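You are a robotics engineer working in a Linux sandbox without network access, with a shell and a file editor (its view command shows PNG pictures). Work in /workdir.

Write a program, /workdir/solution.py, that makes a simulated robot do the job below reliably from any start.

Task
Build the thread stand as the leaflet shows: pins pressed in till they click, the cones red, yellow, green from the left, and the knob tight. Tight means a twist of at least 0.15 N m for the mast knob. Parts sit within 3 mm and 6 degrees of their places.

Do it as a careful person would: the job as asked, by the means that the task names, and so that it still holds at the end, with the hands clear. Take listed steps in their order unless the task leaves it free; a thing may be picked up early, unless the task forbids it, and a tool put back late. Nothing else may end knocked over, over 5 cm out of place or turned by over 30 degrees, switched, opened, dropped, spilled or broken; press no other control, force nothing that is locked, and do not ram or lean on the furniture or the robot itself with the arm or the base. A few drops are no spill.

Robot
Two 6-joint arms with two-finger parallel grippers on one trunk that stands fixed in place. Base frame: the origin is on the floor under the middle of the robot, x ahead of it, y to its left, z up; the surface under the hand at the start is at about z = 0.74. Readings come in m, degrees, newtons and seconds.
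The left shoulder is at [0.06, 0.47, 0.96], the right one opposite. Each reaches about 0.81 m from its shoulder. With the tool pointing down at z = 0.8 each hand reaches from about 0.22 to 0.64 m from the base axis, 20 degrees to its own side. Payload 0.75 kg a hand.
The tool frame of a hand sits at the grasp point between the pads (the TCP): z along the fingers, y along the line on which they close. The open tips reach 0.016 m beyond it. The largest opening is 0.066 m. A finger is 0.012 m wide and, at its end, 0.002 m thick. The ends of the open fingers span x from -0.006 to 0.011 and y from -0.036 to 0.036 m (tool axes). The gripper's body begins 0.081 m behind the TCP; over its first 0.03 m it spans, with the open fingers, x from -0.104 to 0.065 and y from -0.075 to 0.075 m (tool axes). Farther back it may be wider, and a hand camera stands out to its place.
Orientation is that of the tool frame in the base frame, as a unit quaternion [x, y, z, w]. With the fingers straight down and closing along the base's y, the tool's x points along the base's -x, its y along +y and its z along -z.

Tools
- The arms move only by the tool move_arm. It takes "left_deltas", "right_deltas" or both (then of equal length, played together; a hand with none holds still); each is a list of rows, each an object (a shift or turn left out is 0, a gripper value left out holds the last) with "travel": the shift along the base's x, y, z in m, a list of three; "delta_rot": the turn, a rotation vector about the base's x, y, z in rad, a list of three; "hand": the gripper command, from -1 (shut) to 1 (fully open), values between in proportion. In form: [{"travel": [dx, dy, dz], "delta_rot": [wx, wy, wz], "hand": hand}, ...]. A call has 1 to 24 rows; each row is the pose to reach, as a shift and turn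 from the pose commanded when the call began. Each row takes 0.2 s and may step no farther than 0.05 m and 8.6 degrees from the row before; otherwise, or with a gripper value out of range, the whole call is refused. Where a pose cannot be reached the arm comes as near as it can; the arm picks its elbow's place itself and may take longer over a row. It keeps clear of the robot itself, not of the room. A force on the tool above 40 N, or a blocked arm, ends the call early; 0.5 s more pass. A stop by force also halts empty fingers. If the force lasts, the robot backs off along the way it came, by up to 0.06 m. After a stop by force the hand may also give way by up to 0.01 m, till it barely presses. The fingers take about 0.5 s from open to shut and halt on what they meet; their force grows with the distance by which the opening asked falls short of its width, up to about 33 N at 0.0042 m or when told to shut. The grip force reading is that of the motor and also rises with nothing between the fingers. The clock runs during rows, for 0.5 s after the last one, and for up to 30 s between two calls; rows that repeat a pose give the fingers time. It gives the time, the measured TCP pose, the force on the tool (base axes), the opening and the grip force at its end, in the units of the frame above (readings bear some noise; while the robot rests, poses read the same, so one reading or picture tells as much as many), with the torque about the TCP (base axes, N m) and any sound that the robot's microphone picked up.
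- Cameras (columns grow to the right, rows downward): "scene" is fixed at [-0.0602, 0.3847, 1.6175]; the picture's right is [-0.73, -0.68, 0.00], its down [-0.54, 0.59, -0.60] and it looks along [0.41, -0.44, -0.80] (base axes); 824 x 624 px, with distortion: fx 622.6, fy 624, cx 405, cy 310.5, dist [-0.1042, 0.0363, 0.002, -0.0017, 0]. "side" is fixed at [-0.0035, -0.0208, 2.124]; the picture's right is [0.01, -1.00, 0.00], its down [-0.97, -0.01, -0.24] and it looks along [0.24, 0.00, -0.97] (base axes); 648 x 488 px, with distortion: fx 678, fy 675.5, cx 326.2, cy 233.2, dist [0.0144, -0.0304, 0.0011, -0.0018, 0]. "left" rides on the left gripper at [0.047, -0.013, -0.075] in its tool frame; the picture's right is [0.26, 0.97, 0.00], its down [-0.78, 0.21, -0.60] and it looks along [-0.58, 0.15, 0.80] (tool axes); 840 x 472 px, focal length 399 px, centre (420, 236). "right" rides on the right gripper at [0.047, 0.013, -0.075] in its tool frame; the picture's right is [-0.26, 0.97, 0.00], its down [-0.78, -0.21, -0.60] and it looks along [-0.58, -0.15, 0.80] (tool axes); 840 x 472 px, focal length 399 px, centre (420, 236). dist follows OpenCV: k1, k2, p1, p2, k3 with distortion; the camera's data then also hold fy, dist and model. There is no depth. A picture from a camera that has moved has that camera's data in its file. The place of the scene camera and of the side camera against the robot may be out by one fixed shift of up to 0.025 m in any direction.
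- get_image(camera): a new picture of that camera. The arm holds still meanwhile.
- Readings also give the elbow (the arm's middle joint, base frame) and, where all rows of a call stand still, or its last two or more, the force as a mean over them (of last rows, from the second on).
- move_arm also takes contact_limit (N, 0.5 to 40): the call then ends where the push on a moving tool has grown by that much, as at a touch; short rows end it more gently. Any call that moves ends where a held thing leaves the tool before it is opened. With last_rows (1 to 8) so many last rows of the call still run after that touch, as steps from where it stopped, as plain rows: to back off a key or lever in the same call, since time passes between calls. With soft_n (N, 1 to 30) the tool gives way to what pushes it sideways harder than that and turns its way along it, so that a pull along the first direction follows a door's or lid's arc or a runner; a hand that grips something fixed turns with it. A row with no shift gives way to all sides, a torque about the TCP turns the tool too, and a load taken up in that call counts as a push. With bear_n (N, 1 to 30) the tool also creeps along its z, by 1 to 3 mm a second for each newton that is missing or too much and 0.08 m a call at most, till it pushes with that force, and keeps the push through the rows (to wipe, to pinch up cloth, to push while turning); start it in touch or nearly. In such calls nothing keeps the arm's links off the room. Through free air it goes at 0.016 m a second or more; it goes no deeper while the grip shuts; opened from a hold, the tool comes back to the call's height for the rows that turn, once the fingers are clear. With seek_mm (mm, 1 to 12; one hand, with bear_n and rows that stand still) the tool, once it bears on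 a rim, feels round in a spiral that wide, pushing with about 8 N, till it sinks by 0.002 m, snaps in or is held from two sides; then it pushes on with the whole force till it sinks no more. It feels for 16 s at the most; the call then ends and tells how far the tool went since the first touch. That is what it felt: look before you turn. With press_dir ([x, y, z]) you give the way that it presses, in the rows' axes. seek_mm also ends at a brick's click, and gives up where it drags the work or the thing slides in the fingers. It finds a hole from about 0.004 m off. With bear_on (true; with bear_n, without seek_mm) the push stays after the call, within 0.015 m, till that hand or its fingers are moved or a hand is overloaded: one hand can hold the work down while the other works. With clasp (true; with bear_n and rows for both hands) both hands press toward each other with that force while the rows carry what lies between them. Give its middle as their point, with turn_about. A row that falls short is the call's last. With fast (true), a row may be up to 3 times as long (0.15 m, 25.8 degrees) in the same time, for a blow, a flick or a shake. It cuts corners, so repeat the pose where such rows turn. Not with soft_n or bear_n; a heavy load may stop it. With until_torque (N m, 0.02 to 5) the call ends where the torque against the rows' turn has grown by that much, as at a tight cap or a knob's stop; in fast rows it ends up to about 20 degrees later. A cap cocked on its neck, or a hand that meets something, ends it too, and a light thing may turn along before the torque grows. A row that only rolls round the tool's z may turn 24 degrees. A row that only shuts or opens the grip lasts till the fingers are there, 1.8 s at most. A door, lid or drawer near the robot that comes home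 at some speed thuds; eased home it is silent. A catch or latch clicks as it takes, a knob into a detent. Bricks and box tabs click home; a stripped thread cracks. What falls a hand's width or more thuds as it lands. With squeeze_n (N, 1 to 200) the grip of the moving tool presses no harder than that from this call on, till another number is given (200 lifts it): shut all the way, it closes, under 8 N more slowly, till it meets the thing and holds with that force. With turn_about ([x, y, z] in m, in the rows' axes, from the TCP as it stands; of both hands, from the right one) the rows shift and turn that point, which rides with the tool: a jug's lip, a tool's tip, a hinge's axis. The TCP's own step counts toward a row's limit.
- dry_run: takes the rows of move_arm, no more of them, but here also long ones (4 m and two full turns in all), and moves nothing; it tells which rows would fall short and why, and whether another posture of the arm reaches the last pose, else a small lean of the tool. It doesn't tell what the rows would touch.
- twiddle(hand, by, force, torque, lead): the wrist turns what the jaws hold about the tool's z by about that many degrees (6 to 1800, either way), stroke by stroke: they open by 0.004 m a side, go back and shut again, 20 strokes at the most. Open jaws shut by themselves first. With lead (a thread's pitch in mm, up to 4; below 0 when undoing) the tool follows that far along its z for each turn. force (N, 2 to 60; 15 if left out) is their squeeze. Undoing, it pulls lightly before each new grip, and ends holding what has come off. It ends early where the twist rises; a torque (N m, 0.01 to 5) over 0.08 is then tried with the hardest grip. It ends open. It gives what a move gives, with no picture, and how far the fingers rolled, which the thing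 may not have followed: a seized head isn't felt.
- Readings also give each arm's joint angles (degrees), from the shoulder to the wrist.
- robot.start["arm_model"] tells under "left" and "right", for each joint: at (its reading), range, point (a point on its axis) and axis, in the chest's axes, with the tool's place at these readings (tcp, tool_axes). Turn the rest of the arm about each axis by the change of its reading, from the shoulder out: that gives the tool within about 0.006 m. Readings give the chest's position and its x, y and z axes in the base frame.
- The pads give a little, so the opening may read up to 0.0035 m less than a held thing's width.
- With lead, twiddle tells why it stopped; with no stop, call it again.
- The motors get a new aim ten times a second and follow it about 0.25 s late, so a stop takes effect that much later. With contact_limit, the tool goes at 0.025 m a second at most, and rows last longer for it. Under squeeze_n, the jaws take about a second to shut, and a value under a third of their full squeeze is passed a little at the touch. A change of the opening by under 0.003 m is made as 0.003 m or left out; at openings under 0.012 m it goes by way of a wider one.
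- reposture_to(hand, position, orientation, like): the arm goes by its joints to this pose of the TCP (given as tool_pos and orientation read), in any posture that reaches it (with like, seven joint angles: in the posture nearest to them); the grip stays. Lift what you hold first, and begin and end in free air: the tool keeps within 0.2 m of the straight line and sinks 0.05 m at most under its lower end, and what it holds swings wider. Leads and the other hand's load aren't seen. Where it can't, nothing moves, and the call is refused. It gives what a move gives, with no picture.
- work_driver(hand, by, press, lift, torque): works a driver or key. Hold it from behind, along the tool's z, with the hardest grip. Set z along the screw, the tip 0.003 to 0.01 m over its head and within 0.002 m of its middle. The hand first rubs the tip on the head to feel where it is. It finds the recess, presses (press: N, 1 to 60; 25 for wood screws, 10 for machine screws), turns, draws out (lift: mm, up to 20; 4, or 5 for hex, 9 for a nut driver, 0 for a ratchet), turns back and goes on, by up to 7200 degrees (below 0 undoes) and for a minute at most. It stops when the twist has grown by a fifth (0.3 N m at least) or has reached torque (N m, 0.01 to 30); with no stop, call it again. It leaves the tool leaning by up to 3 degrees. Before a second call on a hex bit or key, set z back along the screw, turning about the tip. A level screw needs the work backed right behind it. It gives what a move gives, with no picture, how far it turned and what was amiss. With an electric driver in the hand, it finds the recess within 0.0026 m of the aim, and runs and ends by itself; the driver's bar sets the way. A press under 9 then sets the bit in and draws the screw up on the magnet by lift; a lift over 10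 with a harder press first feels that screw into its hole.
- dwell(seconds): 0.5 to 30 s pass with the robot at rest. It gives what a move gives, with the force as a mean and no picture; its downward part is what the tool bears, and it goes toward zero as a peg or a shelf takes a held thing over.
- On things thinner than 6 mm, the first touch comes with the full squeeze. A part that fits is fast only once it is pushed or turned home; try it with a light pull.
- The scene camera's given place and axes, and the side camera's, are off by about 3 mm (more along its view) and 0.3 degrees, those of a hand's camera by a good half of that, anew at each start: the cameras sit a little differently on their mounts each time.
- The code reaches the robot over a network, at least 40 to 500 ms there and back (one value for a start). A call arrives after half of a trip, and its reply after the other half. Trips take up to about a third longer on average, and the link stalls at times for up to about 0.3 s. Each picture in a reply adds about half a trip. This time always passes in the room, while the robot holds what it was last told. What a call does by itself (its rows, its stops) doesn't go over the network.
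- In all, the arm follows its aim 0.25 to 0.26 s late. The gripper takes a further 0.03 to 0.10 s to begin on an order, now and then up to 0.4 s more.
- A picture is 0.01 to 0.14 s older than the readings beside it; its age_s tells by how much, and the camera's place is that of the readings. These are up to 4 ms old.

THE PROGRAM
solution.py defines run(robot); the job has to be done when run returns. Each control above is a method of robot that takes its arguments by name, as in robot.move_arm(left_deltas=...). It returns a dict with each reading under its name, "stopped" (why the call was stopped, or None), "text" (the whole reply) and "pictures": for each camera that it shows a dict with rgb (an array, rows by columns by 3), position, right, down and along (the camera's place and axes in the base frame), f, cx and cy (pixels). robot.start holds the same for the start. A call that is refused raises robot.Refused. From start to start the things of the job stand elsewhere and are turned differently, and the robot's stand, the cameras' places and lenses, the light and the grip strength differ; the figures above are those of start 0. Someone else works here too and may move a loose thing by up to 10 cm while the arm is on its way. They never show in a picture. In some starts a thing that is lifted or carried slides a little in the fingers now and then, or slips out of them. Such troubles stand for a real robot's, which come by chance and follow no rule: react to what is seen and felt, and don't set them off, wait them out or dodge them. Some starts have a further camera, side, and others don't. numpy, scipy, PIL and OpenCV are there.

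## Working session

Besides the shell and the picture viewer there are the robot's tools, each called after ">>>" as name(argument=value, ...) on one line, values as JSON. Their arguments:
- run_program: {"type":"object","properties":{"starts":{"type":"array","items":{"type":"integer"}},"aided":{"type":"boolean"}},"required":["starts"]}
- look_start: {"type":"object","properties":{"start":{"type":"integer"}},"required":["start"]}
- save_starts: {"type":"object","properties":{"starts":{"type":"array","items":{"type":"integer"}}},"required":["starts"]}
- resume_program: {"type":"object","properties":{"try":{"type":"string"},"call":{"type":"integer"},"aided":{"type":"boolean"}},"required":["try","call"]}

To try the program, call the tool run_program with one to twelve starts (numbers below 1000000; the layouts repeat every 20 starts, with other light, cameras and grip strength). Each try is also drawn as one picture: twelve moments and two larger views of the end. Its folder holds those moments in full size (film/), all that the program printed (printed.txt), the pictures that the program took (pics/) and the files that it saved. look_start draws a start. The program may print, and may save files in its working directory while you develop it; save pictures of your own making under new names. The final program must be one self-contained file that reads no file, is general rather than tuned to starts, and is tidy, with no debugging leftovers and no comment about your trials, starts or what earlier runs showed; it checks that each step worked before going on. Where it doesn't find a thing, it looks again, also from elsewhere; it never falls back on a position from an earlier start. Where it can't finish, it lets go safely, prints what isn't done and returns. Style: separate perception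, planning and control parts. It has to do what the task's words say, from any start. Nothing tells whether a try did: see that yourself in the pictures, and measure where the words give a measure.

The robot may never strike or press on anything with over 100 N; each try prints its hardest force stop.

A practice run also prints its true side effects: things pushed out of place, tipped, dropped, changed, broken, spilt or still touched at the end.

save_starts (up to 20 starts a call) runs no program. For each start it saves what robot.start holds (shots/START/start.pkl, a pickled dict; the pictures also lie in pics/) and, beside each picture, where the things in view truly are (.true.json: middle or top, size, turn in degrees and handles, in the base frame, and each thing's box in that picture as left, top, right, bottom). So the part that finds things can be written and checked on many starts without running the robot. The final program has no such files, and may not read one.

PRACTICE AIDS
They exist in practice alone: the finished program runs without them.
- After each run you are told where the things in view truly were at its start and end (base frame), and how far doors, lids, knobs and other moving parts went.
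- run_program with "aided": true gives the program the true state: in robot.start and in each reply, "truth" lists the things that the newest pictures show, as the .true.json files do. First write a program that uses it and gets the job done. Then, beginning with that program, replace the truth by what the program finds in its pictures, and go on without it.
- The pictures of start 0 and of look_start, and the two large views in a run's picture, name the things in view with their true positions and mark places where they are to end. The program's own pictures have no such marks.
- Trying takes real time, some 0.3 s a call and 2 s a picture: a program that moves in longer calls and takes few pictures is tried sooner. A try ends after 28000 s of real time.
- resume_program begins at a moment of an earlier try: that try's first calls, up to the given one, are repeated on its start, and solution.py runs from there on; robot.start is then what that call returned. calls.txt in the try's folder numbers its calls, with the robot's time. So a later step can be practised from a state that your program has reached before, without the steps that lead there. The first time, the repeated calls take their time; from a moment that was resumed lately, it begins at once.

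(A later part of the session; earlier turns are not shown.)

```bash
cd /workdir; cat src/00_head.py src/10_kit.py
```

```text
"""Builds the thread stand: pins, holders, cones, mast, thread guide and knob.

The file runs from the bottom layer up: geometry, the kit's shapes, perception, arm
calibration, planning, control, and the job itself. Lengths are in metres. Places are in the
stand frame: origin on the board under the middle of the base plate, x toward the mast socket,
y to the left, z up.
"""
from collections import Counter, namedtuple
from functools import lru_cache
from itertools import islice, product, takewhile

import cv2
import numpy as np
from scipy.linalg import block_diag
from scipy.spatial.transform import Rotation

MM = 0.001
DEG = np.pi / 180
X, Y, Z = np.eye(3)
TWIST_UNITS = np.repeat([MM, DEG], 3)  # DEBUG


class Setback(Exception):
    """A step did not work out; the message says what was seen or felt."""


class Stopped(Setback):
    """The robot ended a move early."""


class DeadEnd(Exception):
    """Trying again would not help."""


# ==================================================================================================
# Geometry
# ==================================================================================================

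def unit(v):
    v = np.asarray(v, float)
    return v / np.maximum(np.linalg.norm(v, axis=-1, keepdims=True), 1e-12)


def norm(v):
    return float(np.linalg.norm(v))


def skew(v):
    return np.array([[0, -v[2], v[1]], [v[2], 0, -v[0]], [-v[1], v[0], 0]])


def turn(w):
    """The rotation matrix of a rotation vector."""
    angle = norm(w)
    if angle < 1e-12:
        return np.eye(3)
    k = skew(w) / angle
    return np.eye(3) + np.sin(angle) * k + (1 - np.cos(angle)) * k @ k


def rotvec(rotation):
    return Rotation.from_matrix(rotation).as_rotvec()


def pose(place=(0, 0, 0), rotation=None):
    t = np.eye(4)
    t[:3, 3] = place
    if rotation is not None:
        t[:3, :3] = rotation
    return t


def inverse(t):
    return pose(-t[:3, :3].T @ t[:3, 3], t[:3, :3].T)


def carry(t, points):
    return np.asarray(points) @ t[:3, :3].T + t[:3, 3]


def shifted(t, shift):
    return pose(t[:3, 3] + shift, t[:3, :3])


def swung(t, centre, w):
    """The pose t turned by the rotation vector w about a point."""
    r = turn(w)
    return pose(centre + r @ (t[:3, 3] - centre), r @ t[:3, :3])


def nudged(t, twist):
    """The pose t shifted by twist[:3] and turned about its own origin by twist[3:]."""
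    return pose(t[:3, 3] + twist[:3], turn(twist[3:]) @ t[:3, :3])


def gap(to, origin):
    """The twist that nudges one pose onto another."""
    return np.r_[to[:3, 3] - origin[:3, 3], rotvec(to[:3, :3] @ origin[:3, :3].T)]


def lever(arm):
    """Maps a twist about one point to the same motion about a point that lies `arm` from it."""
    m = np.eye(6)
    m[:3, 3:] = -skew(arm)
    return m


def spread(shift, angle):
    """A twist covariance from standard deviations in millimetres and degrees."""
    return np.diag(np.r_[np.broadcast_to(shift, 3) * MM, np.broadcast_to(angle, 3) * DEG] ** 2)


def heading(t):
    return np.arctan2(t[1, 0], t[0, 0])


def lean(t):
    """The angle between a pose's z axis and the vertical."""
    return np.arccos(np.clip(t[2, 2], -1, 1))


def wrapped(angle, period=2 * np.pi):
    return (angle + period / 2) % period - period / 2


# ==================================================================================================
# The shapes of the kit and of the grippers
# ==================================================================================================

BOARD_HEIGHT = 0.749                      # of the board's top over the floor
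TABLE_TOP = -9 * MM
BOARD_MIDDLE = np.array([8.2, 0, -0.6]) * MM
BOARD_HALF = np.array([165, 400]) * MM
PLATE_HALF = np.array([64, 135]) * MM
PLATE_TOP = 15.6 * MM
HOLES = [np.array([-20 * MM, y * MM, PLATE_TOP]) for y in (85, 0, -85)]       # from the left
HOLE_RADIUS = 4.15 * MM
RACK_HOLES = [np.array([-102, y, 3.3]) * MM for y in (-200, -260, -320)]      # their floors
SOCKET = np.array([43, 0, 45.7]) * MM
SOCKET_OUTER, SOCKET_INNER = 12.45 * MM, 9 * MM                               # half widths

# One finger in the tool frame, with y counted outward from the face that grips.
FINGER_EDGES = np.array([[[-1.43, -0.05, 16.25], [-14.54, 3.58, -20]],
                         [[-1.43, -0.05, 16.25], [8.5, -0.02, 16.27]],
                         [[8.8, 5.03, 12.3], [14.54, 16.08, -15]]]) * MM
FINGER_HULLS = [np.array([[-1.5, 0, 16.3], [8.5, 0, 16.3], [8.5, 3, 16.3], [-31, 8, -66],
                          [-31, 45, -66], [21, 29, -47], [21, 5, -47]]) * MM,
                np.array([[28, 5, -44], [32, 6, -50], [29, 24, -45], [33, 25, -51], [20, 7, -59],
                          [20, 27, -59], [0, 9, -68], [0, 30, -68], [18, 5, -42],
                          [20, 27, -44]]) * MM]
TIP = np.array([3.5, 0, 16.25]) * MM      # between the ends of the fingers
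FULL_OPENING = 66 * MM
GRIPPER_BOXES = np.array([[[-104, -75, -111], [65, 75, -81]], [[-104, -45, -150], [45, 45, -111]],
                          [[-45, -45, -240], [45, 45, -150]]]) * MM

# A box, or a cylinder about its z axis, by the pose of its middle and its half sizes.
Solid = namedtuple("Solid", "pose half is_round")


def box(low, high, frame=np.eye(4)):
    low, high = np.asarray(low, float), np.asarray(high, float)
    return Solid(frame @ pose((low + high) / 2), (high - low) / 2, False)


def cylinder(radius, bottom, top):
    return Solid(pose(Z * (bottom + top) / 2), np.array([radius, radius, (top - bottom) / 2]), True)


def stepped(*steps):
    """Cylinders on one foot, each by its radius and height in millimetres."""
    return [cylinder(radius * MM, 0, height * MM) for radius, height in steps]


def surface_points(solid, step):
    """Points all over a solid's surface."""
    axes = [np.linspace(-half, half, int(np.ceil(2 * half / step)) + 1) for half in solid.half]
    if solid.is_round:
        points = np.vstack([ring(z * Z, solid.half[0], 12)[:, :3] for z in axes[2]])
    else:
        points = np.stack(np.meshgrid(*axes), -1).reshape(-1, 3)
        points = points[np.isclose(np.abs(points), solid.half).any(1)]
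    return carry(solid.pose, points)


def finger_points(points, sign, opening):
    return points * [1, sign, 1] + sign * opening / 2 * Y


@lru_cache(64)
def gripper_points(opening):
    """Points all over a gripper, in its tool frame."""
    parts = np.linspace(0, 1, 9)[:, None, None]
    hull = FINGER_HULLS[0]
    finger = np.vstack([((1 - parts) * hull[[0, 1, 2, 2, 0]] + parts * hull[[3, 6, 4, 5, 4]]).reshape(-1, 3),
                        FINGER_HULLS[1]])
    return np.vstack([finger_points(finger, sign, opening) for sign in (1, -1)]
                     + [surface_points(box(*corners), step * MM)
                        for corners, step in zip(GRIPPER_BOXES, (16, 30, 30))])


def gripper_solids(tool, opening):
    fingers = [box([-33 * MM, -opening / 2 - 45 * MM, -81 * MM], [33 * MM, opening / 2 + 45 * MM, -15 * MM], tool),
               box([-14 * MM, -opening / 2 - 16 * MM, -15 * MM], [15 * MM, opening / 2 + 16 * MM, TIP[2]], tool)]
    return fingers + [box(*corners, tool) for corners in GRIPPER_BOXES]


# The low things that parts rest on, and on which the fingers may close in: the table, the board,
# the plate and the blocks around it, the rack for the pins and the two rails.
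RESTS = [box(*np.array(corners) * MM) for corners in (
    [(-400, -900, -200), (600, 900, -9)], [(-157, -400, -100), (173, 400, 0)], [(-64, -135, 0), (64, 135, 15.6)],
    [(-71, -134, 0), (71, -109, 10)], [(-71, 109, 0), (71, 134, 10)], [(-63, -143, 0), (63, 143, 10)],
    [(-121, -351, 0), (-83, -169, 14)], [(36, -206, 0), (149, -196, 10)], [(36, -336, 0), (149, -326, 10)])]
BOARD = RESTS[1]
BEFORE_BOARD = box([-0.6, -0.9, TABLE_TOP], [-0.165, 0.9, TABLE_TOP])
# Besides these, the arms keep off the socket and out of the space behind the board, where the
# leaflet leans, and of that beside it.
LEAFLET = box([0, -0.23, 0], [0.2, 0.23, 0.34], pose([0.178, 0, TABLE_TOP], turn(Y * 25 * DEG)))
FIXTURES = RESTS + [box(SOCKET * X - SOCKET_OUTER * (X + Y), SOCKET + SOCKET_OUTER * (X + Y)), LEAFLET,
                    box([-0.3, 0.425, 0], [0.4, 0.9, 0.13])]
# In the robot's base frame: its own platform, and the space outside its shoulders.
SURROUNDINGS = [box([-0.4, -0.7, 0], [0.196, 0.7, 0.835]),
                box([-0.4, 0.6, 0], [1, 0.9, 2]), box([-0.4, -0.9, 0], [1, -0.6, 2])]


def camera_mount(side):
    """The nominal pose of a hand's camera in its tool frame; side is 1 for left, -1 for right."""
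    along = unit([-0.5762, 0.1533 * side, 0.8028])
    right = unit([0.2565 * side, 0.9665, 0])
    right = unit(right - along * (right @ along))
    return pose([0.047, -0.01254 * side, -0.0751], np.c_[right, np.cross(along, right), along])


# An edge is sampled as rows of (point, tangent, direction that leads off the surface).
def line(a, b, outward, count):
    a, b = np.asarray(a, float), np.asarray(b, float)
    along = 0.04 + 0.92 * (np.arange(count) + 0.5) / count
    return np.hstack([a + np.outer(along, b - a), np.tile(unit(b - a), (count, 1)),
                      np.tile(outward, (count, 1))])


def ring(centre, radius, count, start=0.0, end=2 * np.pi):
    angle = start + (np.arange(count) + 0.5) * (end - start) / count
    out = np.c_[np.cos(angle), np.sin(angle), np.zeros(count)]
    return np.hstack([centre + radius * out, np.cross(Z, out), out])


def rectangle(centre, half, step):
    """The four sides of a level rectangle."""
    hx, hy = np.broadcast_to(half, 2)
    return [line(centre + s * a - b, centre + s * a + b, unit(s * a), max(3, int(2 * norm(b) / step)))
            for a, b in ((hx * X, hy * Y), (hy * Y, hx * X)) for s in (1, -1)]


def facing(edge, eye):
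    """The cosine between the wall under a sampled edge and the line of sight to it."""
    return (unit(eye - edge[:, :3]) * edge[:, 6:]).sum(1)


def prism_edges(foot, top, eye, step):
    """The edges in sight of a convex body between two level polygons, given counter-clockwise."""
    walls = unit(np.cross(np.roll(foot, -1, 0) - foot, top - foot))
    edges = [np.empty((0, 9))]
    for i, wall in enumerate(walls):
        after = (i + 1) % len(foot)
        for a, b, other in ((top[i], top[after], Z), (foot[i], foot[after], -Z), (foot[i], top[i], walls[i - 1])):
            sights = np.array([wall, other]) @ unit(eye - (a + b) / 2)
            if sights.prod() < 0 or (sights.min() > 0.12 and wall @ other < 0.5):
                edges.append(line(a, b, unit(wall + other), max(2, int(norm(b - a) / step))))
    return np.vstack(edges)


def polygon(width, corners, height):
    """The corners of a regular polygon of a width across its flats, with a flat toward x."""
    return ring(height * Z, width / 2 / np.cos(np.pi / corners), corners)[:, :3]


def box_edges(solid, eye, step):
    foot, top = (carry(solid.pose, solid.half * [[1, 1, z], [-1, 1, z], [-1, -1, z], [1, -1, z]]) for z in (-1, 1))
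    return prism_edges(foot, top, eye, step)


def flanks(bottom, top, eye, count):
    """The two straight outlines of a frustum, whose ends are given as (radius, height)."""
    (r0, z0), (r1, z1) = np.array([bottom, top]) * MM
    at_eye = r0 + (r1 - r0) * (eye[2] - z0) / (z1 - z0)
    half = np.arccos(np.clip(at_eye / max(norm(eye[:2]), 1e-6), -1, 1))
    ways = [turn(Z * (np.arctan2(eye[1], eye[0]) + sign * half)) @ X for sign in (1, -1)]
    edges = np.vstack([line(r0 * way + z0 * Z, r1 * way + z1 * Z, way, count) for way in ways])
    return edges if 0.1 < half < np.pi - 0.1 else edges[:0]


def rim(radius, height, face, eye, count):
    """What is in sight of the rim of a round end that faces up (1) or down (-1)."""
    edge = ring(height * MM * Z, radius * MM, count)
    return edge if face * unit(eye - height * MM * Z)[2] > 0.15 else edge[facing(edge, eye) > 0.1]


def mouth(edge, eye, face=1):
    """The edge of a hole in a part's top (1) or foot (-1), if that is in sight."""
    return edge if face * unit(eye - edge[0, :3])[2] > 0.3 else edge[:0]


# ---- the parts: each has its origin in the middle of its foot, and z up as it is fitted -----------

PIN_LENGTH, PEG_LENGTH = 87 * MM, 10.3 * MM
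HOLDER_HEIGHT, CONE_HEIGHT, KNOB_HEIGHT, GUIDE_HEIGHT = 30 * MM, 105 * MM, 16 * MM, 8.6 * MM
MAST_SHOULDER, MAST_STUB, MAST_LENGTH = 184.5 * MM, 192.5 * MM, 206 * MM
EYES = [np.array([-63, y, 0]) * MM for y in (85, 0, -85)]
GUIDE_BAR = box([-12 * MM, -100 * MM, 0], [12 * MM, 100 * MM, GUIDE_HEIGHT])
GUIDE_ARMS = [box(eye + [8 * MM, -3 * MM, 0], [-12 * MM, eye[1] + 3 * MM, GUIDE_HEIGHT]) for eye in EYES]
GUIDE_RINGS = [Solid(pose(eye + GUIDE_HEIGHT / 2 * Z), np.array([8 * MM, 8 * MM, GUIDE_HEIGHT / 2]), True)
               for eye in EYES]
MAST_BOXES = [box([-7 * MM, -7 * MM, 0], [7 * MM, 7 * MM, MAST_SHOULDER]),
              box([-4.7 * MM, -4.7 * MM, MAST_SHOULDER], [4.7 * MM, 4.7 * MM, MAST_STUB])]


def pin_edges(eye):
    return [rim(3.8, 87, 1, eye, 16), flanks((6, 80), (3.8, 87), eye, 3), flanks((6, 12), (6, 80), eye, 16),
            rim(6, 10.3, -1, eye, 10), flanks((3.8, 2), (3.8, 9), eye, 3), rim(3, 0, -1, eye, 8)]


def holder_edges(eye):
    bore = polygon(12.4 * MM, 8, HOLDER_HEIGHT)
    bore = np.vstack([line(a, b, unit((a + b) * [1, 1, 0]), 2) for a, b in zip(bore, np.roll(bore, 1, 0))])
    foot, top = polygon(36.3 * MM, 8, 0), polygon(29.7 * MM, 8, HOLDER_HEIGHT)
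    return [prism_edges(foot, top, eye, 3.5 * MM), mouth(bore, eye)]


def cone_edges(eye):
    return [flanks((28.1, 13), (20.65, 91), eye, 20), rim(12.65, 105, 1, eye, 20), rim(12.65, 97.3, -1, eye, 14),
            rim(24.6, 0, -1, eye, 14), mouth(ring(CONE_HEIGHT * Z, 9.7 * MM, 20), eye)]


def mast_edges(eye):
    return [box_edges(MAST_BOXES[0], eye, 4.5 * MM), box_edges(MAST_BOXES[1], eye, 2 * MM),
            flanks((2.4, 194), (2.4, 205), eye, 8)]


def guide_edges(eye):
    top = GUIDE_HEIGHT * Z
    edges = [box_edges(GUIDE_BAR, eye, 6 * MM), mouth(np.vstack(rectangle(top, 5.05 * MM, 2.5 * MM)), eye)]
    for arm, centre in zip(GUIDE_ARMS, EYES):
        lengthwise = box_edges(arm, eye, 7 * MM)
        edges += [lengthwise[np.abs(lengthwise[:, 3]) > 0.9], ring(centre + top, 8 * MM, 10, 0.6, 2 * np.pi - 0.6),
                  mouth(ring(centre + top, 3.5 * MM, 8), eye)]
    return edges


def knob_edges(eye):
    return [rim(14.4, 16, 1, eye, 36), flanks((14.8, 5.5), (14.8, 15.5), eye, 3), rim(14.4, 5, -1, eye, 24),
            flanks((8, 0.5), (8, 4.5), eye, 2), rim(8, 0, -1, eye, 12),
            mouth(ring(KNOB_HEIGHT * Z, 2.9 * MM, 8), eye), mouth(ring(0 * Z, 2.9 * MM, 8), eye, -1)]


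# `repeat` is the turn about z after which a part looks the same (0 if it is round).
Kind = namedtuple("Kind", "name solids edges repeat")

PIN = Kind("pin", [cylinder(4 * MM, 0, PIN_LENGTH), cylinder(6 * MM, PEG_LENGTH, 83 * MM)], pin_edges, 0)
HOLDER = Kind("holder", stepped((19, 15), (16.5, 30)), holder_edges, np.pi / 4)
CONE = Kind("cone", stepped((28, 35), (25.5, 58), (23, 80), (21, 96), (13, 105)), cone_edges, 0)
MAST = Kind("mast", MAST_BOXES + [cylinder(2.5 * MM, MAST_STUB, MAST_LENGTH)], mast_edges, np.pi / 2)
GUIDE = Kind("thread guide", [GUIDE_BAR] + GUIDE_ARMS + GUIDE_RINGS, guide_edges, 2 * np.pi)
KNOB = Kind("knob", [cylinder(15 * MM, 5 * MM, KNOB_HEIGHT), cylinder(8 * MM, 0, KNOB_HEIGHT)], knob_edges, 0)

# A way for a part to rest: its pose but for place and heading, the level cuts through it by which
# it is spotted, as (height in mm, colour, whether the colour ends there), and the cost of setting
# it down so. The first of a part's stances is that in which it is laid out.
Stance = namedtuple("Stance", "pose cuts cost")


def stances(kind, colour):
    def stance(tilt, along, height, cuts, cost=np.inf):
        """Tilted by some degrees, with the point so many millimetres along its axis at a height."""
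        return Stance(pose(height * MM * Z, turn(Y * tilt * DEG)) @ pose(-along * MM * Z),
                      [cut if isinstance(cut, tuple) else (cut, colour, True) for cut in cuts], cost)

    thread = [(height, colour, False) for height in (14, 50, 88)]
    return {"pin": [stance(0, 0, 3.3, [90]), stance(90, 43, 6, [7], 2.5), stance(90, 43, 15, [16]),
                    stance(90, 43, 24, [25]), stance(0, 0, 0, [86])],
            "holder": [stance(0, 0, 0, [29.5], 0.6), stance(96.3, 15, 16.4, [20], 2.5),
                       stance(180, 0, 30, [29.5])],
            "cone": [stance(0, 0, 0, thread + [(104.5, "black", True)], 0.6), stance(95.5, 52, 24.3, [30], 4)],
            "mast": [stance(90, 103, 17, [23.5, 19]), stance(90, 103, 7, [13.5, 9], 2.5)],
            "thread guide": [stance(0, 0, 10, [18]), stance(0, 0, 0, [8], 0.6)],
            "knob": [stance(0, 0, 0, [15.5], 0.6), stance(180, 0, 16, [10.5]), stance(90, 10.5, 14.8, [18], 2.5)],
            }[kind.name]


def is_oblong(kind, t):
    """Whether a part at some pose has a heading that matters."""
    return kind is GUIDE or 0.5 < lean(t) < np.pi - 0.5


def ground(points):
    """The height of the broad flat top, of the plate, the board or the table, under some points."""
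    on_plate = (np.abs(points[..., :2]) < PLATE_HALF).all(-1)
    on_board = (np.abs(points[..., :2] - BOARD_MIDDLE[:2]) < BOARD_HALF).all(-1)
    return np.select([on_plate, on_board], [PLATE_TOP, 0], TABLE_TOP)


def is_low(solid):
    return any(solid is rest for rest in RESTS)


def placed(solids, t):
    return [solid._replace(pose=t @ solid.pose) for solid in solids]


def swollen(solid, margin):
    return solid._replace(half=solid.half + margin)


def distances(points, solids):
    """The distance from each point to the nearest solid; below zero inside it."""
    least = np.ones(len(points))
    for solid in solids:
        local = np.abs(carry(inverse(solid.pose), points))
        if solid.is_round:
            local[:, 0], local[:, 1] = np.hypot(local[:, 0], local[:, 1]), 0
        over = local - solid.half
        least = np.minimum(least, np.linalg.norm(np.maximum(over, 0), axis=1) + np.minimum(over.max(1), 0))
    return least


def blocked(eye, points, solids, swell=0.0):
    """Which points lie behind or inside a solid, as seen from a place."""
    hit = np.zeros(len(points), bool)
    for solid in solids:
        local, half = inverse(solid.pose), solid.half + swell
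        start = carry(local, eye)
        run = carry(local, points) - start + 1e-12
        bounds = np.sort([(-half - start) / run, (half - start) / run], axis=0)
        if solid.is_round:
            flat = (run[:, :2] ** 2).sum(1)
            nearest = -(run[:, :2] @ start[:2]) / flat
            chord = np.sqrt(np.maximum(nearest ** 2 - (start[:2] @ start[:2] - half[0] ** 2) / flat, 0))
            bounds[:, :, :2] = np.array([nearest - chord, nearest + chord])[..., None]
        hit |= np.maximum(bounds[0].max(1), 0) < np.minimum(bounds[1].min(1), 1)
    return hit
```

```bash
cd /workdir; cat src/20_perception.py
```

```text
# ==================================================================================================
# Perception: pictures, and fitting shapes to their edges
# ==================================================================================================

# A set of sampled edges. Going outward over them, the named channel of the picture rises
# (sign 1), falls (-1) or just changes (0).
Trace = namedtuple("Trace", "edges channel sign")
Fit = namedtuple("Fit", "pose information found expected")

# Each colour is a list of soft limits (tone, value that rules it out, value that allows it). The
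# tones are the logarithms of red over green, blue over green and brightness, less those of wood.
RED, BLUE, BRIGHT = range(3)
USUAL_WOOD = (0.1, -0.22, 5.2)
GREY = [(BLUE, 0.07, 0.17), (RED, -0.24, -0.17), (RED, 0.06, -0.01)]
COLOURS = {"grey": GREY,
           "white": GREY + [(BRIGHT, -0.1, 0.12)],
           "dark": [(BLUE, 0.0, 0.1), (RED, -0.28, -0.2), (RED, 0.15, 0.05), (BRIGHT, -0.3, -0.55)],
           "black": [(BRIGHT, -1.0, -1.5), (RED, 0.8, 0.6), (RED, -0.45, -0.3)],
           "red": [(RED, 0.6, 0.85)],
           "green": [(RED, -0.35, -0.55), (BLUE, 0.05, -0.1)],
           "yellow": [(BLUE, -0.55, -0.8), (RED, 0.3, 0.2)],
           "orange": [(RED, 0.12, 0.22), (RED, 0.85, 0.7), (BLUE, -0.12, -0.28)]}


class View:
    """One picture and the pose of its camera, with a mask and solids that hide parts of the scene."""

    def __init__(self, picture):
        self.rgb = picture["rgb"].astype(np.float32)
        self.size = np.array(self.rgb.shape[1::-1])
        self.focal = np.array([picture["f"], picture.get("fy", picture["f"])])
        self.centre = np.array([picture["cx"], picture["cy"]]) - 0.5
        self.distortion = np.asarray(picture.get("dist", np.zeros(5)), float)
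        axes = np.array([picture["right"], picture["down"], picture["along"]]).T
        self.read_pose = pose(picture["position"], Rotation.from_matrix(axes).as_matrix())
        self.pose = self.read_pose
        self.hidden = np.zeros(self.rgb.shape[:2], np.uint8)
        self.taken = np.zeros_like(self.hidden)           # the pixels of things that are accounted for
        self.screens, self.arm_screens = [], []
        self.is_placed = False
        self.channels = {"colour": self.rgb}

    @property
    def eye(self):
        return self.pose[:3, 3]

    def channel(self, name):
        """The picture as one quantity; the colour ratios do not depend on shading."""
        if name not in self.channels:
            r, g, b = cv2.split(cv2.GaussianBlur(self.rgb, (0, 0), 0.7) + 10)
            self.channels["light"] = 60 * np.log((r + g + b) / 3 + 10)
            self.channels["blue"] = 400 * np.clip((b - r) / (b + r), -0.2, 0.12)
        return self.channels[name]

    def likeness(self, colour):
        """How much each pixel is of a colour, from 0 to 1, judged against the board's wood."""
        if "tones" not in self.channels:
            r, g, b = cv2.split(np.log(cv2.GaussianBlur(self.rgb, (0, 0), 0.8) + 8))
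            tones = np.dstack([r - g, b - g, (r + g + b) / 3])
            board = surface_points(box([-0.15, -0.39, MM], [0.16, 0.39, MM]), 10 * MM)
            board = board[(np.abs(board[:, :2]) > PLATE_HALF).any(1)]
            pixels = np.rint(self.project(board[self.sees(board)])).astype(int)
            wood = np.median(tones[pixels[:, 1], pixels[:, 0]], axis=0) if len(pixels) > 20 else USUAL_WOOD
            self.channels["tones"] = tones - np.float32(wood)
        limits = [(self.channels["tones"][..., tone] - no) / (yes - no) for tone, no, yes in COLOURS[colour]]
        return np.clip(limits, 0, 1).prod(0)

    def project(self, points):
        local = (np.asarray(points) - self.eye) @ self.pose[:3, :3]
        flat = local[..., :2] / np.maximum(local[..., 2:], 2 * MM)
        if self.distortion.any():
            k1, k2, p1, p2, k3 = self.distortion
            x, y = flat[..., 0], flat[..., 1]
            rr = np.minimum(x * x + y * y, 1.2)
            gain = 1 + rr * (k1 + rr * (k2 + rr * k3))
            flat = np.stack([x * gain + 2 * p1 * x * y + p2 * (rr + 2 * x * x),
                             y * gain + 2 * p2 * x * y + p1 * (rr + 2 * y * y)], -1)
        return flat * self.focal + self.centre

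    def shows(self, pixels):
        """Which pixels lie inside the picture and are not masked."""
        inside = ((pixels > 2) & (pixels < self.size - 3)).all(-1)
        at = np.clip(np.rint(pixels), 0, self.size - 1).astype(int)
        return inside & (self.hidden[at[..., 1], at[..., 0]] == 0)

    def sees(self, points):
        """Which points are in the picture and in plain sight."""
        ahead = (points - self.eye) @ self.pose[:3, 2] > 10 * MM
        return ahead & self.shows(self.project(points)) & ~blocked(self.eye, points, self.screens)

    def sample(self, image, pixels):
        at = np.asarray(pixels, np.float32)
        return cv2.remap(image, at[..., 0], at[..., 1], cv2.INTER_LINEAR,
                         borderMode=cv2.BORDER_REPLICATE)

    def mask(self, mask, points, margin):
        """Marks in a mask the convex body spanned by some points."""
        ahead = points[(points - self.eye) @ self.pose[:3, 2] > 4 * MM]
        if len(ahead) >= 3:
            hull = cv2.convexHull(np.clip(self.project(ahead), -9000, 9000).astype(np.int32))
            cv2.fillConvexPoly(mask, hull, 1)
            cv2.polylines(mask, [hull], True, 1, 2 * margin)

    def normals(self, edges, t):
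        """The pixels of sampled edges at the pose t, and their outward normals in the picture."""
        at = self.project(carry(t, edges[:, :3]))
        along = unit(self.project(carry(t, edges[:, :3] + 1e-4 * edges[:, 3:6])) - at)
        outward = self.project(carry(t, edges[:, :3] + 1e-4 * edges[:, 6:])) - at
        normal = along[:, ::-1] * [1, -1]
        return at, normal * np.where((normal * outward).sum(1) < 0, -1, 1)[:, None]


def match_edges(view, trace, t, reach):
    """Looks across each sampled edge for the step in the picture that belongs to it.

    Returns the model points, pixels and normals of the matches, and how many were in sight.
    """
    edges = trace.edges[view.sees(carry(t, trace.edges[:, :3]))]
    if not len(edges):
        return np.empty((0, 3)), np.empty((0, 2)), np.empty((0, 2)), 0
    at, normal = view.normals(edges, t)
    offsets = np.arange(-reach - 1.5, reach + 1.6, 0.5)
    across = at[:, None] + offsets[:, None] * normal[:, None]
    along = (normal[:, ::-1] * [1, -1])[:, None]
    profile = sum(view.sample(view.channel(trace.channel), across + s * along) for s in (-1, 0, 1)) / 3
    step, offsets = profile[:, 4:] - profile[:, :-4], offsets[2:-2]
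    if step.ndim == 3:
        step = np.linalg.norm(step, axis=2) / 1.7
    else:
        step = step * trace.sign if trace.sign else np.abs(step)
    before, here, after = step[:, :-2], step[:, 1:-1], step[:, 2:]
    score = np.where((here >= before) & (here >= after) & (here > 5), here, 0)
    best = np.argmax(score * np.exp(-0.5 * (offsets[1:-1] / reach) ** 2), axis=1)
    pick = np.arange(len(at)), best
    bend = np.minimum(before[pick] - 2 * here[pick] + after[pick], -1e-6)
    pixels = at + normal * (offsets[best + 1] + 0.25 * (before[pick] - after[pick]) / bend)[:, None]
    good = (score[pick] > 0) & view.shows(pixels)
    return edges[good, :3], pixels[good], normal[good], len(edges)


def fit_shape(views, shape, guess, covariance, reaches, start=None):
    """Fits the pose of a rigid shape to one or more views, with a prior about `guess`.

    shape(eye) lists the traces seen from a point in the shape's own frame. The edges are
    looked for within each of the `reaches` (pixels) in turn.
    """
    t = guess if start is None else start
    prior = np.linalg.inv(covariance)
    for reach in reaches:
        matches = [(view, match_edges(view, trace, t, reach)) for view in views
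                   for trace in shape(carry(inverse(t), view.eye))]
        scale = max(reach / 3, 0.8)
        for _ in range(4):
            misses, slopes = [np.empty(0)], [np.empty((0, 6))]
            for view, (points, pixels, normals, _) in matches:
                points = carry(t, points)
                at = view.project(points)
                slope = np.stack([((view.project(points + 1e-5 * axis) - at) * normals).sum(1) / 1e-5
                                  for axis in (X, Y, Z)], 1)
                misses.append(((at - pixels) * normals).sum(1))
                slopes.append(np.hstack([slope, np.cross(points - t[:3, 3], slope)]))
            miss, slope = np.concatenate(misses), np.vstack(slopes)
            weight = 1 / (1 + (miss / scale) ** 2) ** 2 / scale ** 2
            information = slope.T @ (slope * weight[:, None])
            t = nudged(t, -np.linalg.solve(information + prior,
                                           slope.T @ (weight * miss) + prior @ gap(t, guess)))
    return Fit(t, information, int((np.abs(miss) < 1.2).sum()), sum(m[3] for _, m in matches))


def best_shift(view, traces, poses, span, stride=2):
    """Slides a shape's outline over the picture, at each of some poses, to where it fits best.

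    Returns the best of the poses, the shift in pixels and the mean edge strength there.
    """
    gradients = {}
    for name in {trace.channel for trace in traces}:
        smooth = cv2.GaussianBlur(view.channel(name), (0, 0), stride)
        gradient = np.stack([cv2.Sobel(smooth, cv2.CV_32F, 1, 0), cv2.Sobel(smooth, cv2.CV_32F, 0, 1)], -1)
        gradient *= ((view.hidden == 0) / (np.linalg.norm(gradient, axis=2) + 20))[..., None]
        gradients[name] = np.pad(gradient, ((1, 1), (1, 1), (0, 0)))
    steps = np.arange(-span, span + 1, stride)
    shifts = np.stack(np.meshgrid(steps, steps), -1).reshape(-1, 2)
    results = []
    for t in poses:
        score, count = np.zeros(len(shifts)), 1
        for trace in traces:
            at, normal = view.normals(trace.edges, t)
            near = ((at > -span) & (at < view.size + span)).all(1)
            cell = np.clip(np.rint(at[near]).astype(int) + shifts[:, None] + 1, 0, view.size + 1)
            rise = (gradients[trace.channel][cell[..., 1], cell[..., 0]] * normal[near]).sum(2)
            score += (rise * trace.sign if trace.sign else np.abs(rise)).sum(1)
            count += view.shows(at).sum()
        results.append((score.max(), t, shifts[score.argmax()], count))
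    score, t, shift, count = max(results, key=lambda result: result[0])
    return t, shift, score / count


# ---- the fingers, and the landmarks that place a camera -------------------------------------------

def finger_shape(opening, channel):
    edges = [line(*finger_points(edge, sign, opening), outward, count) for sign in (1, -1)
             for edge, outward, count in zip(FINGER_EDGES, (-sign * Y, -sign * Y, Z), (16, 6, 14))]
    return lambda eye: [Trace(np.vstack(edges), channel, int(channel == "light"))]


def find_mount(view, side, opening):
    """The true pose of a hand's camera in the tool frame, from the fingers in its picture."""
    view.pose = camera_mount(side)
    to_tool = lever(-view.eye)
    covariance = to_tool @ spread(1.2, 0.17) @ to_tool.T
    traces = finger_shape(opening, "light")(view.eye)
    _, shift, _ = best_shift(view, traces, [pose()], 24)
    sideways = view.pose[:3, :2] @ (shift / view.focal) * norm(TIP - view.eye)
    rough = fit_shape([view], finger_shape(opening, "light"), pose(), covariance, (8, 5, 3), pose(sideways))
    fit = fit_shape([view], finger_shape(opening, "colour"), pose(), covariance, (2, 2), rough.pose)
    if fit.found < 0.6 * fit.expected:
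        return Fit(view.pose, np.linalg.inv(spread(1.2, 0.17)), 0, fit.expected)
    return fit._replace(pose=inverse(fit.pose) @ view.pose,
                        information=to_tool.T @ (fit.information / 4 + np.linalg.inv(covariance)) @ to_tool)


def hide_fingers(view, tool, opening, margin=7):
    for sign in (1, -1):
        for hull in FINGER_HULLS:
            view.mask(view.hidden, carry(tool, finger_points(hull, sign, opening)), margin)


def find_plate(view):
    """Roughly where the stand seems to be in a picture: a blue rectangle with wood around it."""
    cell = 4 * MM
    x, y = np.meshgrid(np.arange(-0.35, 0.35, cell), np.arange(-0.45, 0.45, cell))
    ground = np.stack([x, y, np.full_like(x, PLATE_TOP)], -1)
    pixels = view.project(ground)
    seen = view.shows(pixels)
    blue = view.sample(view.channel("blue"), pixels)
    if seen.mean() < 0.1:
        return None
    blue = np.float32(np.tanh((blue - np.mean(np.percentile(blue[seen], [10, 90]))) / 15) * seen)
    around = np.stack(np.meshgrid(*[np.arange(-48, 49) * cell] * 2), -1)
    results = []
    for yaw in np.radians(np.arange(-24, 25, 4)):
        beyond = (np.abs(around @ turn(Z * yaw)[:2, :2]) - PLATE_HALF).max(-1)
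        inside, border = beyond < 0, (beyond > 8 * MM) & (beyond < 40 * MM)
        score = cv2.filter2D(blue, -1, np.float32(inside / inside.sum() - border / border.sum()),
                             borderType=cv2.BORDER_CONSTANT)
        results.append((score.max(), ground.reshape(-1, 3)[score.argmax()], yaw))
    score, place, yaw = max(results, key=lambda result: result[0])
    return pose(place - PLATE_TOP * Z, turn(Z * yaw)) if score > 0.7 else None


def board_rim(eye):
    rim = np.vstack(rectangle(BOARD_MIDDLE, BOARD_HALF, 14 * MM))
    behind_leaflet = (rim[:, 6] > 0.5) & (np.abs(rim[:, 1]) < 0.24)
    return rim[(facing(rim, eye) < 0) & ~behind_leaflet]


def rough_landmarks(eye, near_level=None):
    """The outlines of the blue plate on the wooden board, and of the board on the table.

    The plate's colour may end at the top or at the foot of a wall that faces the camera, so those
    edges are taken at `near_level`, or left out.
    """
    plate = np.vstack(rectangle(PLATE_TOP * Z, PLATE_HALF, 8 * MM))
    near = facing(plate, eye) > 0.05
    if near_level is None:
        plate = plate[~near]
    else:
        plate[near, 2] = near_level
    holes = np.vstack([ring(hole, HOLE_RADIUS, 8) for hole in HOLES])
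    return [Trace(plate, "blue", -1), Trace(np.vstack([board_rim(eye), holes]), "blue", 1)]


def fine_landmarks(eye):
    """The sharp edges of the plate, its holes and its socket, and the rim of the board."""
    plate = np.vstack(rectangle(PLATE_TOP * Z, PLATE_HALF, 7 * MM))
    side = facing(plate, eye)
    edges = [plate[(side < 0) | (side > 0.12)], board_rim(eye)]
    edges += [ring(hole, HOLE_RADIUS, 10) for hole in HOLES]
    edges += rectangle(SOCKET, SOCKET_OUTER, 5 * MM) + rectangle(SOCKET, SOCKET_INNER, 5 * MM)
    return [Trace(np.vstack(edges), "colour", 0)]


def find_camera(view, covariance):
    """Fits a camera's pose to the landmarks, given the covariance of its present pose.

    The fit's information matrix is that of a twist of the camera.
    """
    predicted = view.pose
    to_origin = lever(-view.eye)
    prior = to_origin @ covariance @ to_origin.T
    sigma = np.sqrt(np.diag(covariance))
    doubt = view.focal[0] * (sigma[3:].max() + sigma[:3].max() / max(view.eye[2], 0.1))
    seen = find_plate(view) if doubt > 12 else None
    fits = []
    for reaches, level in (((), None), ((12, 8, 5), None), ((24, 16, 10, 5), PLATE_TOP), ((24, 16, 10, 5), 0.0)):
        rough = pose() if seen is None else seen
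        if reaches:
            rough = fit_shape([view], lambda eye: rough_landmarks(eye, level), pose(), prior, reaches, rough).pose
        fits.append(fit_shape([view], fine_landmarks, pose(), prior, (6, 4, 2.5, 2), rough))
        if fits[-1].found > 0.9 * fits[-1].expected:
            break
    best = max(fits, key=lambda fit: fit.found)
    # A much weaker prior leaves the picture's own word, which is what the calibration needs.
    fit = fit_shape([view], fine_landmarks, best.pose, 100 * prior, (2,))
    return fit._replace(pose=inverse(fit.pose) @ predicted,
                        information=to_origin.T @ fit.information @ to_origin)


# ---- the parts ------------------------------------------------------------------------------------

RESTING = spread([2, 2, 0.4], [0.3, 0.3, 2])              # the doubt about a part that rests on something


def part_shape(kind):
    def shape(eye):
        edges = np.vstack(kind.edges(eye))
        hidden = blocked(eye, edges[:, :3], kind.solids, -2.6 * MM if kind.solids[0].is_round else -0.4 * MM)
        return [Trace(edges[~hidden], "colour", 0)]
    return shape


def fit_part(views, kind, guess, covariance, reaches=(9, 6, 4, 2.5, 2), start=None):
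    """Fits a part's pose near a guess; the turn of a round part about its axis is left alone."""
    if not kind.repeat:
        free = np.eye(6)
        free[3:, 3:] -= 0.999 * np.outer(guess[:3, 2], guess[:3, 2])
        covariance = free @ covariance @ free
    return fit_shape(views, part_shape(kind), guess, covariance, reaches, start)


def spot(views, kind, stance, count):
    """The likeliest poses for a part in a stance, by the colours on level cuts through it."""
    cell = 2 * MM
    x, y = np.meshgrid(np.arange(-0.2, 0.36, cell), np.arange(-0.5, 0.46, cell))
    floor = np.dstack([x, y, ground(np.dstack([x, y]))])
    solids = placed(kind.solids, stance.pose)
    steps = int(np.hypot(*np.vstack([surface_points(s, 0.05) for s in solids]).T[:2]).max() / cell) + 8
    around = np.stack(np.meshgrid(*[np.arange(-steps, steps + 1) * cell] * 2, [0.0]), -1).reshape(-1, 3)
    yaws = np.radians(np.arange(0, 360 if is_oblong(kind, stance.pose) else 1, 5))
    scores = np.zeros((len(yaws), *x.shape), np.float32)
    for height, colour, bordered in stance.cuts:
        level = floor + height * MM * Z
        total, weight = np.zeros(x.shape, np.float32), np.full(x.shape, 0.2, np.float32)
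        for view in views:
            pixels = view.project(level)
            seen = view.shows(pixels) & (view.sample(view.taken, pixels) == 0)
            seen = seen * np.minimum(0.3 / np.linalg.norm(level - view.eye, axis=2), 1.2) ** 3
            total += view.sample(view.likeness(colour), pixels) * seen
            weight += seen
        cut = [s for s in solids if distances(s.pose[None, :3, 3] * [1, 1, 0] + height * MM * Z, [s])[0] < 0]
        for score, yaw in zip(scores, yaws):
            beyond = distances(around @ turn(Z * yaw) + height * MM * Z, cut).reshape(2 * steps + 1, -1)
            inside, border = beyond < 0, (beyond > 4 * MM) & (beyond < 14 * MM)
            kernel = np.float32(inside / inside.sum() - bordered * border / border.sum()) / len(stance.cuts)
            score += cv2.filter2D(total / weight, -1, kernel, borderType=cv2.BORDER_CONSTANT)
    beside = (x > -0.16) & (x < np.where(np.abs(y) < 0.23, 0.168, 0.32)) & (y > -0.47) & (y < 0.43)
    best, headings = scores.max(0) * np.where(floor[..., 2] < 0, 0.6 * beside, 1), yaws[scores.argmax(0)]
    poses = []
    while len(poses) < count and best.max() > 0.16:
        at = np.unravel_index(best.argmax(), best.shape)
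        poses.append(pose(floor[at], turn(Z * headings[at])) @ stance.pose)
        best[np.hypot(x - x[at], y - y[at]) < 12 * MM] = 0
    return poses


def match(fit):
    """How well a fit is borne out: the share of its edges that were found, less for few edges."""
    return fit.found / (fit.expected + 12)


def fit_near(views, kind, guess, covariance):
    """Fits a part from its guessed pose and from others around that; the more, the worse it goes."""
    starts = np.random.default_rng(0).normal(size=(30, 6)) @ np.linalg.cholesky(covariance).T
    best = fit_part(views, kind, guess, covariance, (12, 8, 5, 3, 2))
    for tried, twist in enumerate(starts):
        if match(best) > 0.85 - 0.01 * tried:
            break
        best = max(best, fit_part(views, kind, guess, covariance, start=nudged(guess, 1.3 * twist)), key=match)
    return best


def middle(kind, t):
    """The place of the middle of a part's axis."""
    return carry(t, max(solid.pose[2, 3] + solid.half[2] for solid in kind.solids) / 2 * Z)


def turned_round(kind, t):
    """The pose of a part turned half round the vertical through its middle."""
    return swung(t, middle(kind, t), np.pi * Z)


def right_way_up(views, fit):
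    """The fit of a pin, or a clearly better one with its ends swapped, since they look much alike."""
    swapped = [fit.pose @ pose((PIN_LENGTH + share * PEG_LENGTH) * Z, turn(np.pi * X)) for share in (0, 0.5, 1)]
    other = max((fit_part(views, PIN, t, spread(1.5, 1)) for t in swapped), key=match)
    return other if match(other) > match(fit) + 0.02 else fit


def fit_resting(views, kind, guess, shift=5):
    """Fits a part that rests on something level, trying the turns that its colours cannot tell."""
    guesses = [guess]
    if kind is not GUIDE and is_oblong(kind, guess):
        guesses.append(turned_round(kind, guess))
    elif kind is HOLDER:
        guesses = [guess @ pose(rotation=turn(Z * angle)) for angle in np.radians([0, 15, 30])]
    doubt = spread([shift, shift, 0.4], [0.3, 0.3, 6])
    return max((fit_part(views, kind, t, doubt) for t in guesses), key=match)


def fit_leaning(views, kind, guess):
    """Fits a part that may lie any way near a guess, since it can lean on something."""
    centre, random = middle(kind, guess), np.random.default_rng(0)
    views = [view for view in views if view.sees(centre[None])[0]]
    views.sort(key=lambda view: norm(view.eye - centre))
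    swing = 12 * DEG if kind in (PIN, MAST, GUIDE) else 45 * DEG
    starts = [shifted(swung(t, centre, swing * random.normal(size=3)), (3 * random.normal(size=3) + 2 * Z) * MM)
              for t in [guess, turned_round(kind, guess)] * 24]
    rough = sorted((fit_part(views[:3], kind, t, spread(8, 15), (14, 9, 5, 3)) for t in starts), key=match)
    fit = max((fit_near(views, kind, fit.pose, spread(2, 6)) for fit in rough[-3:]), key=match)
    return right_way_up(views, fit) if kind is PIN else fit
```

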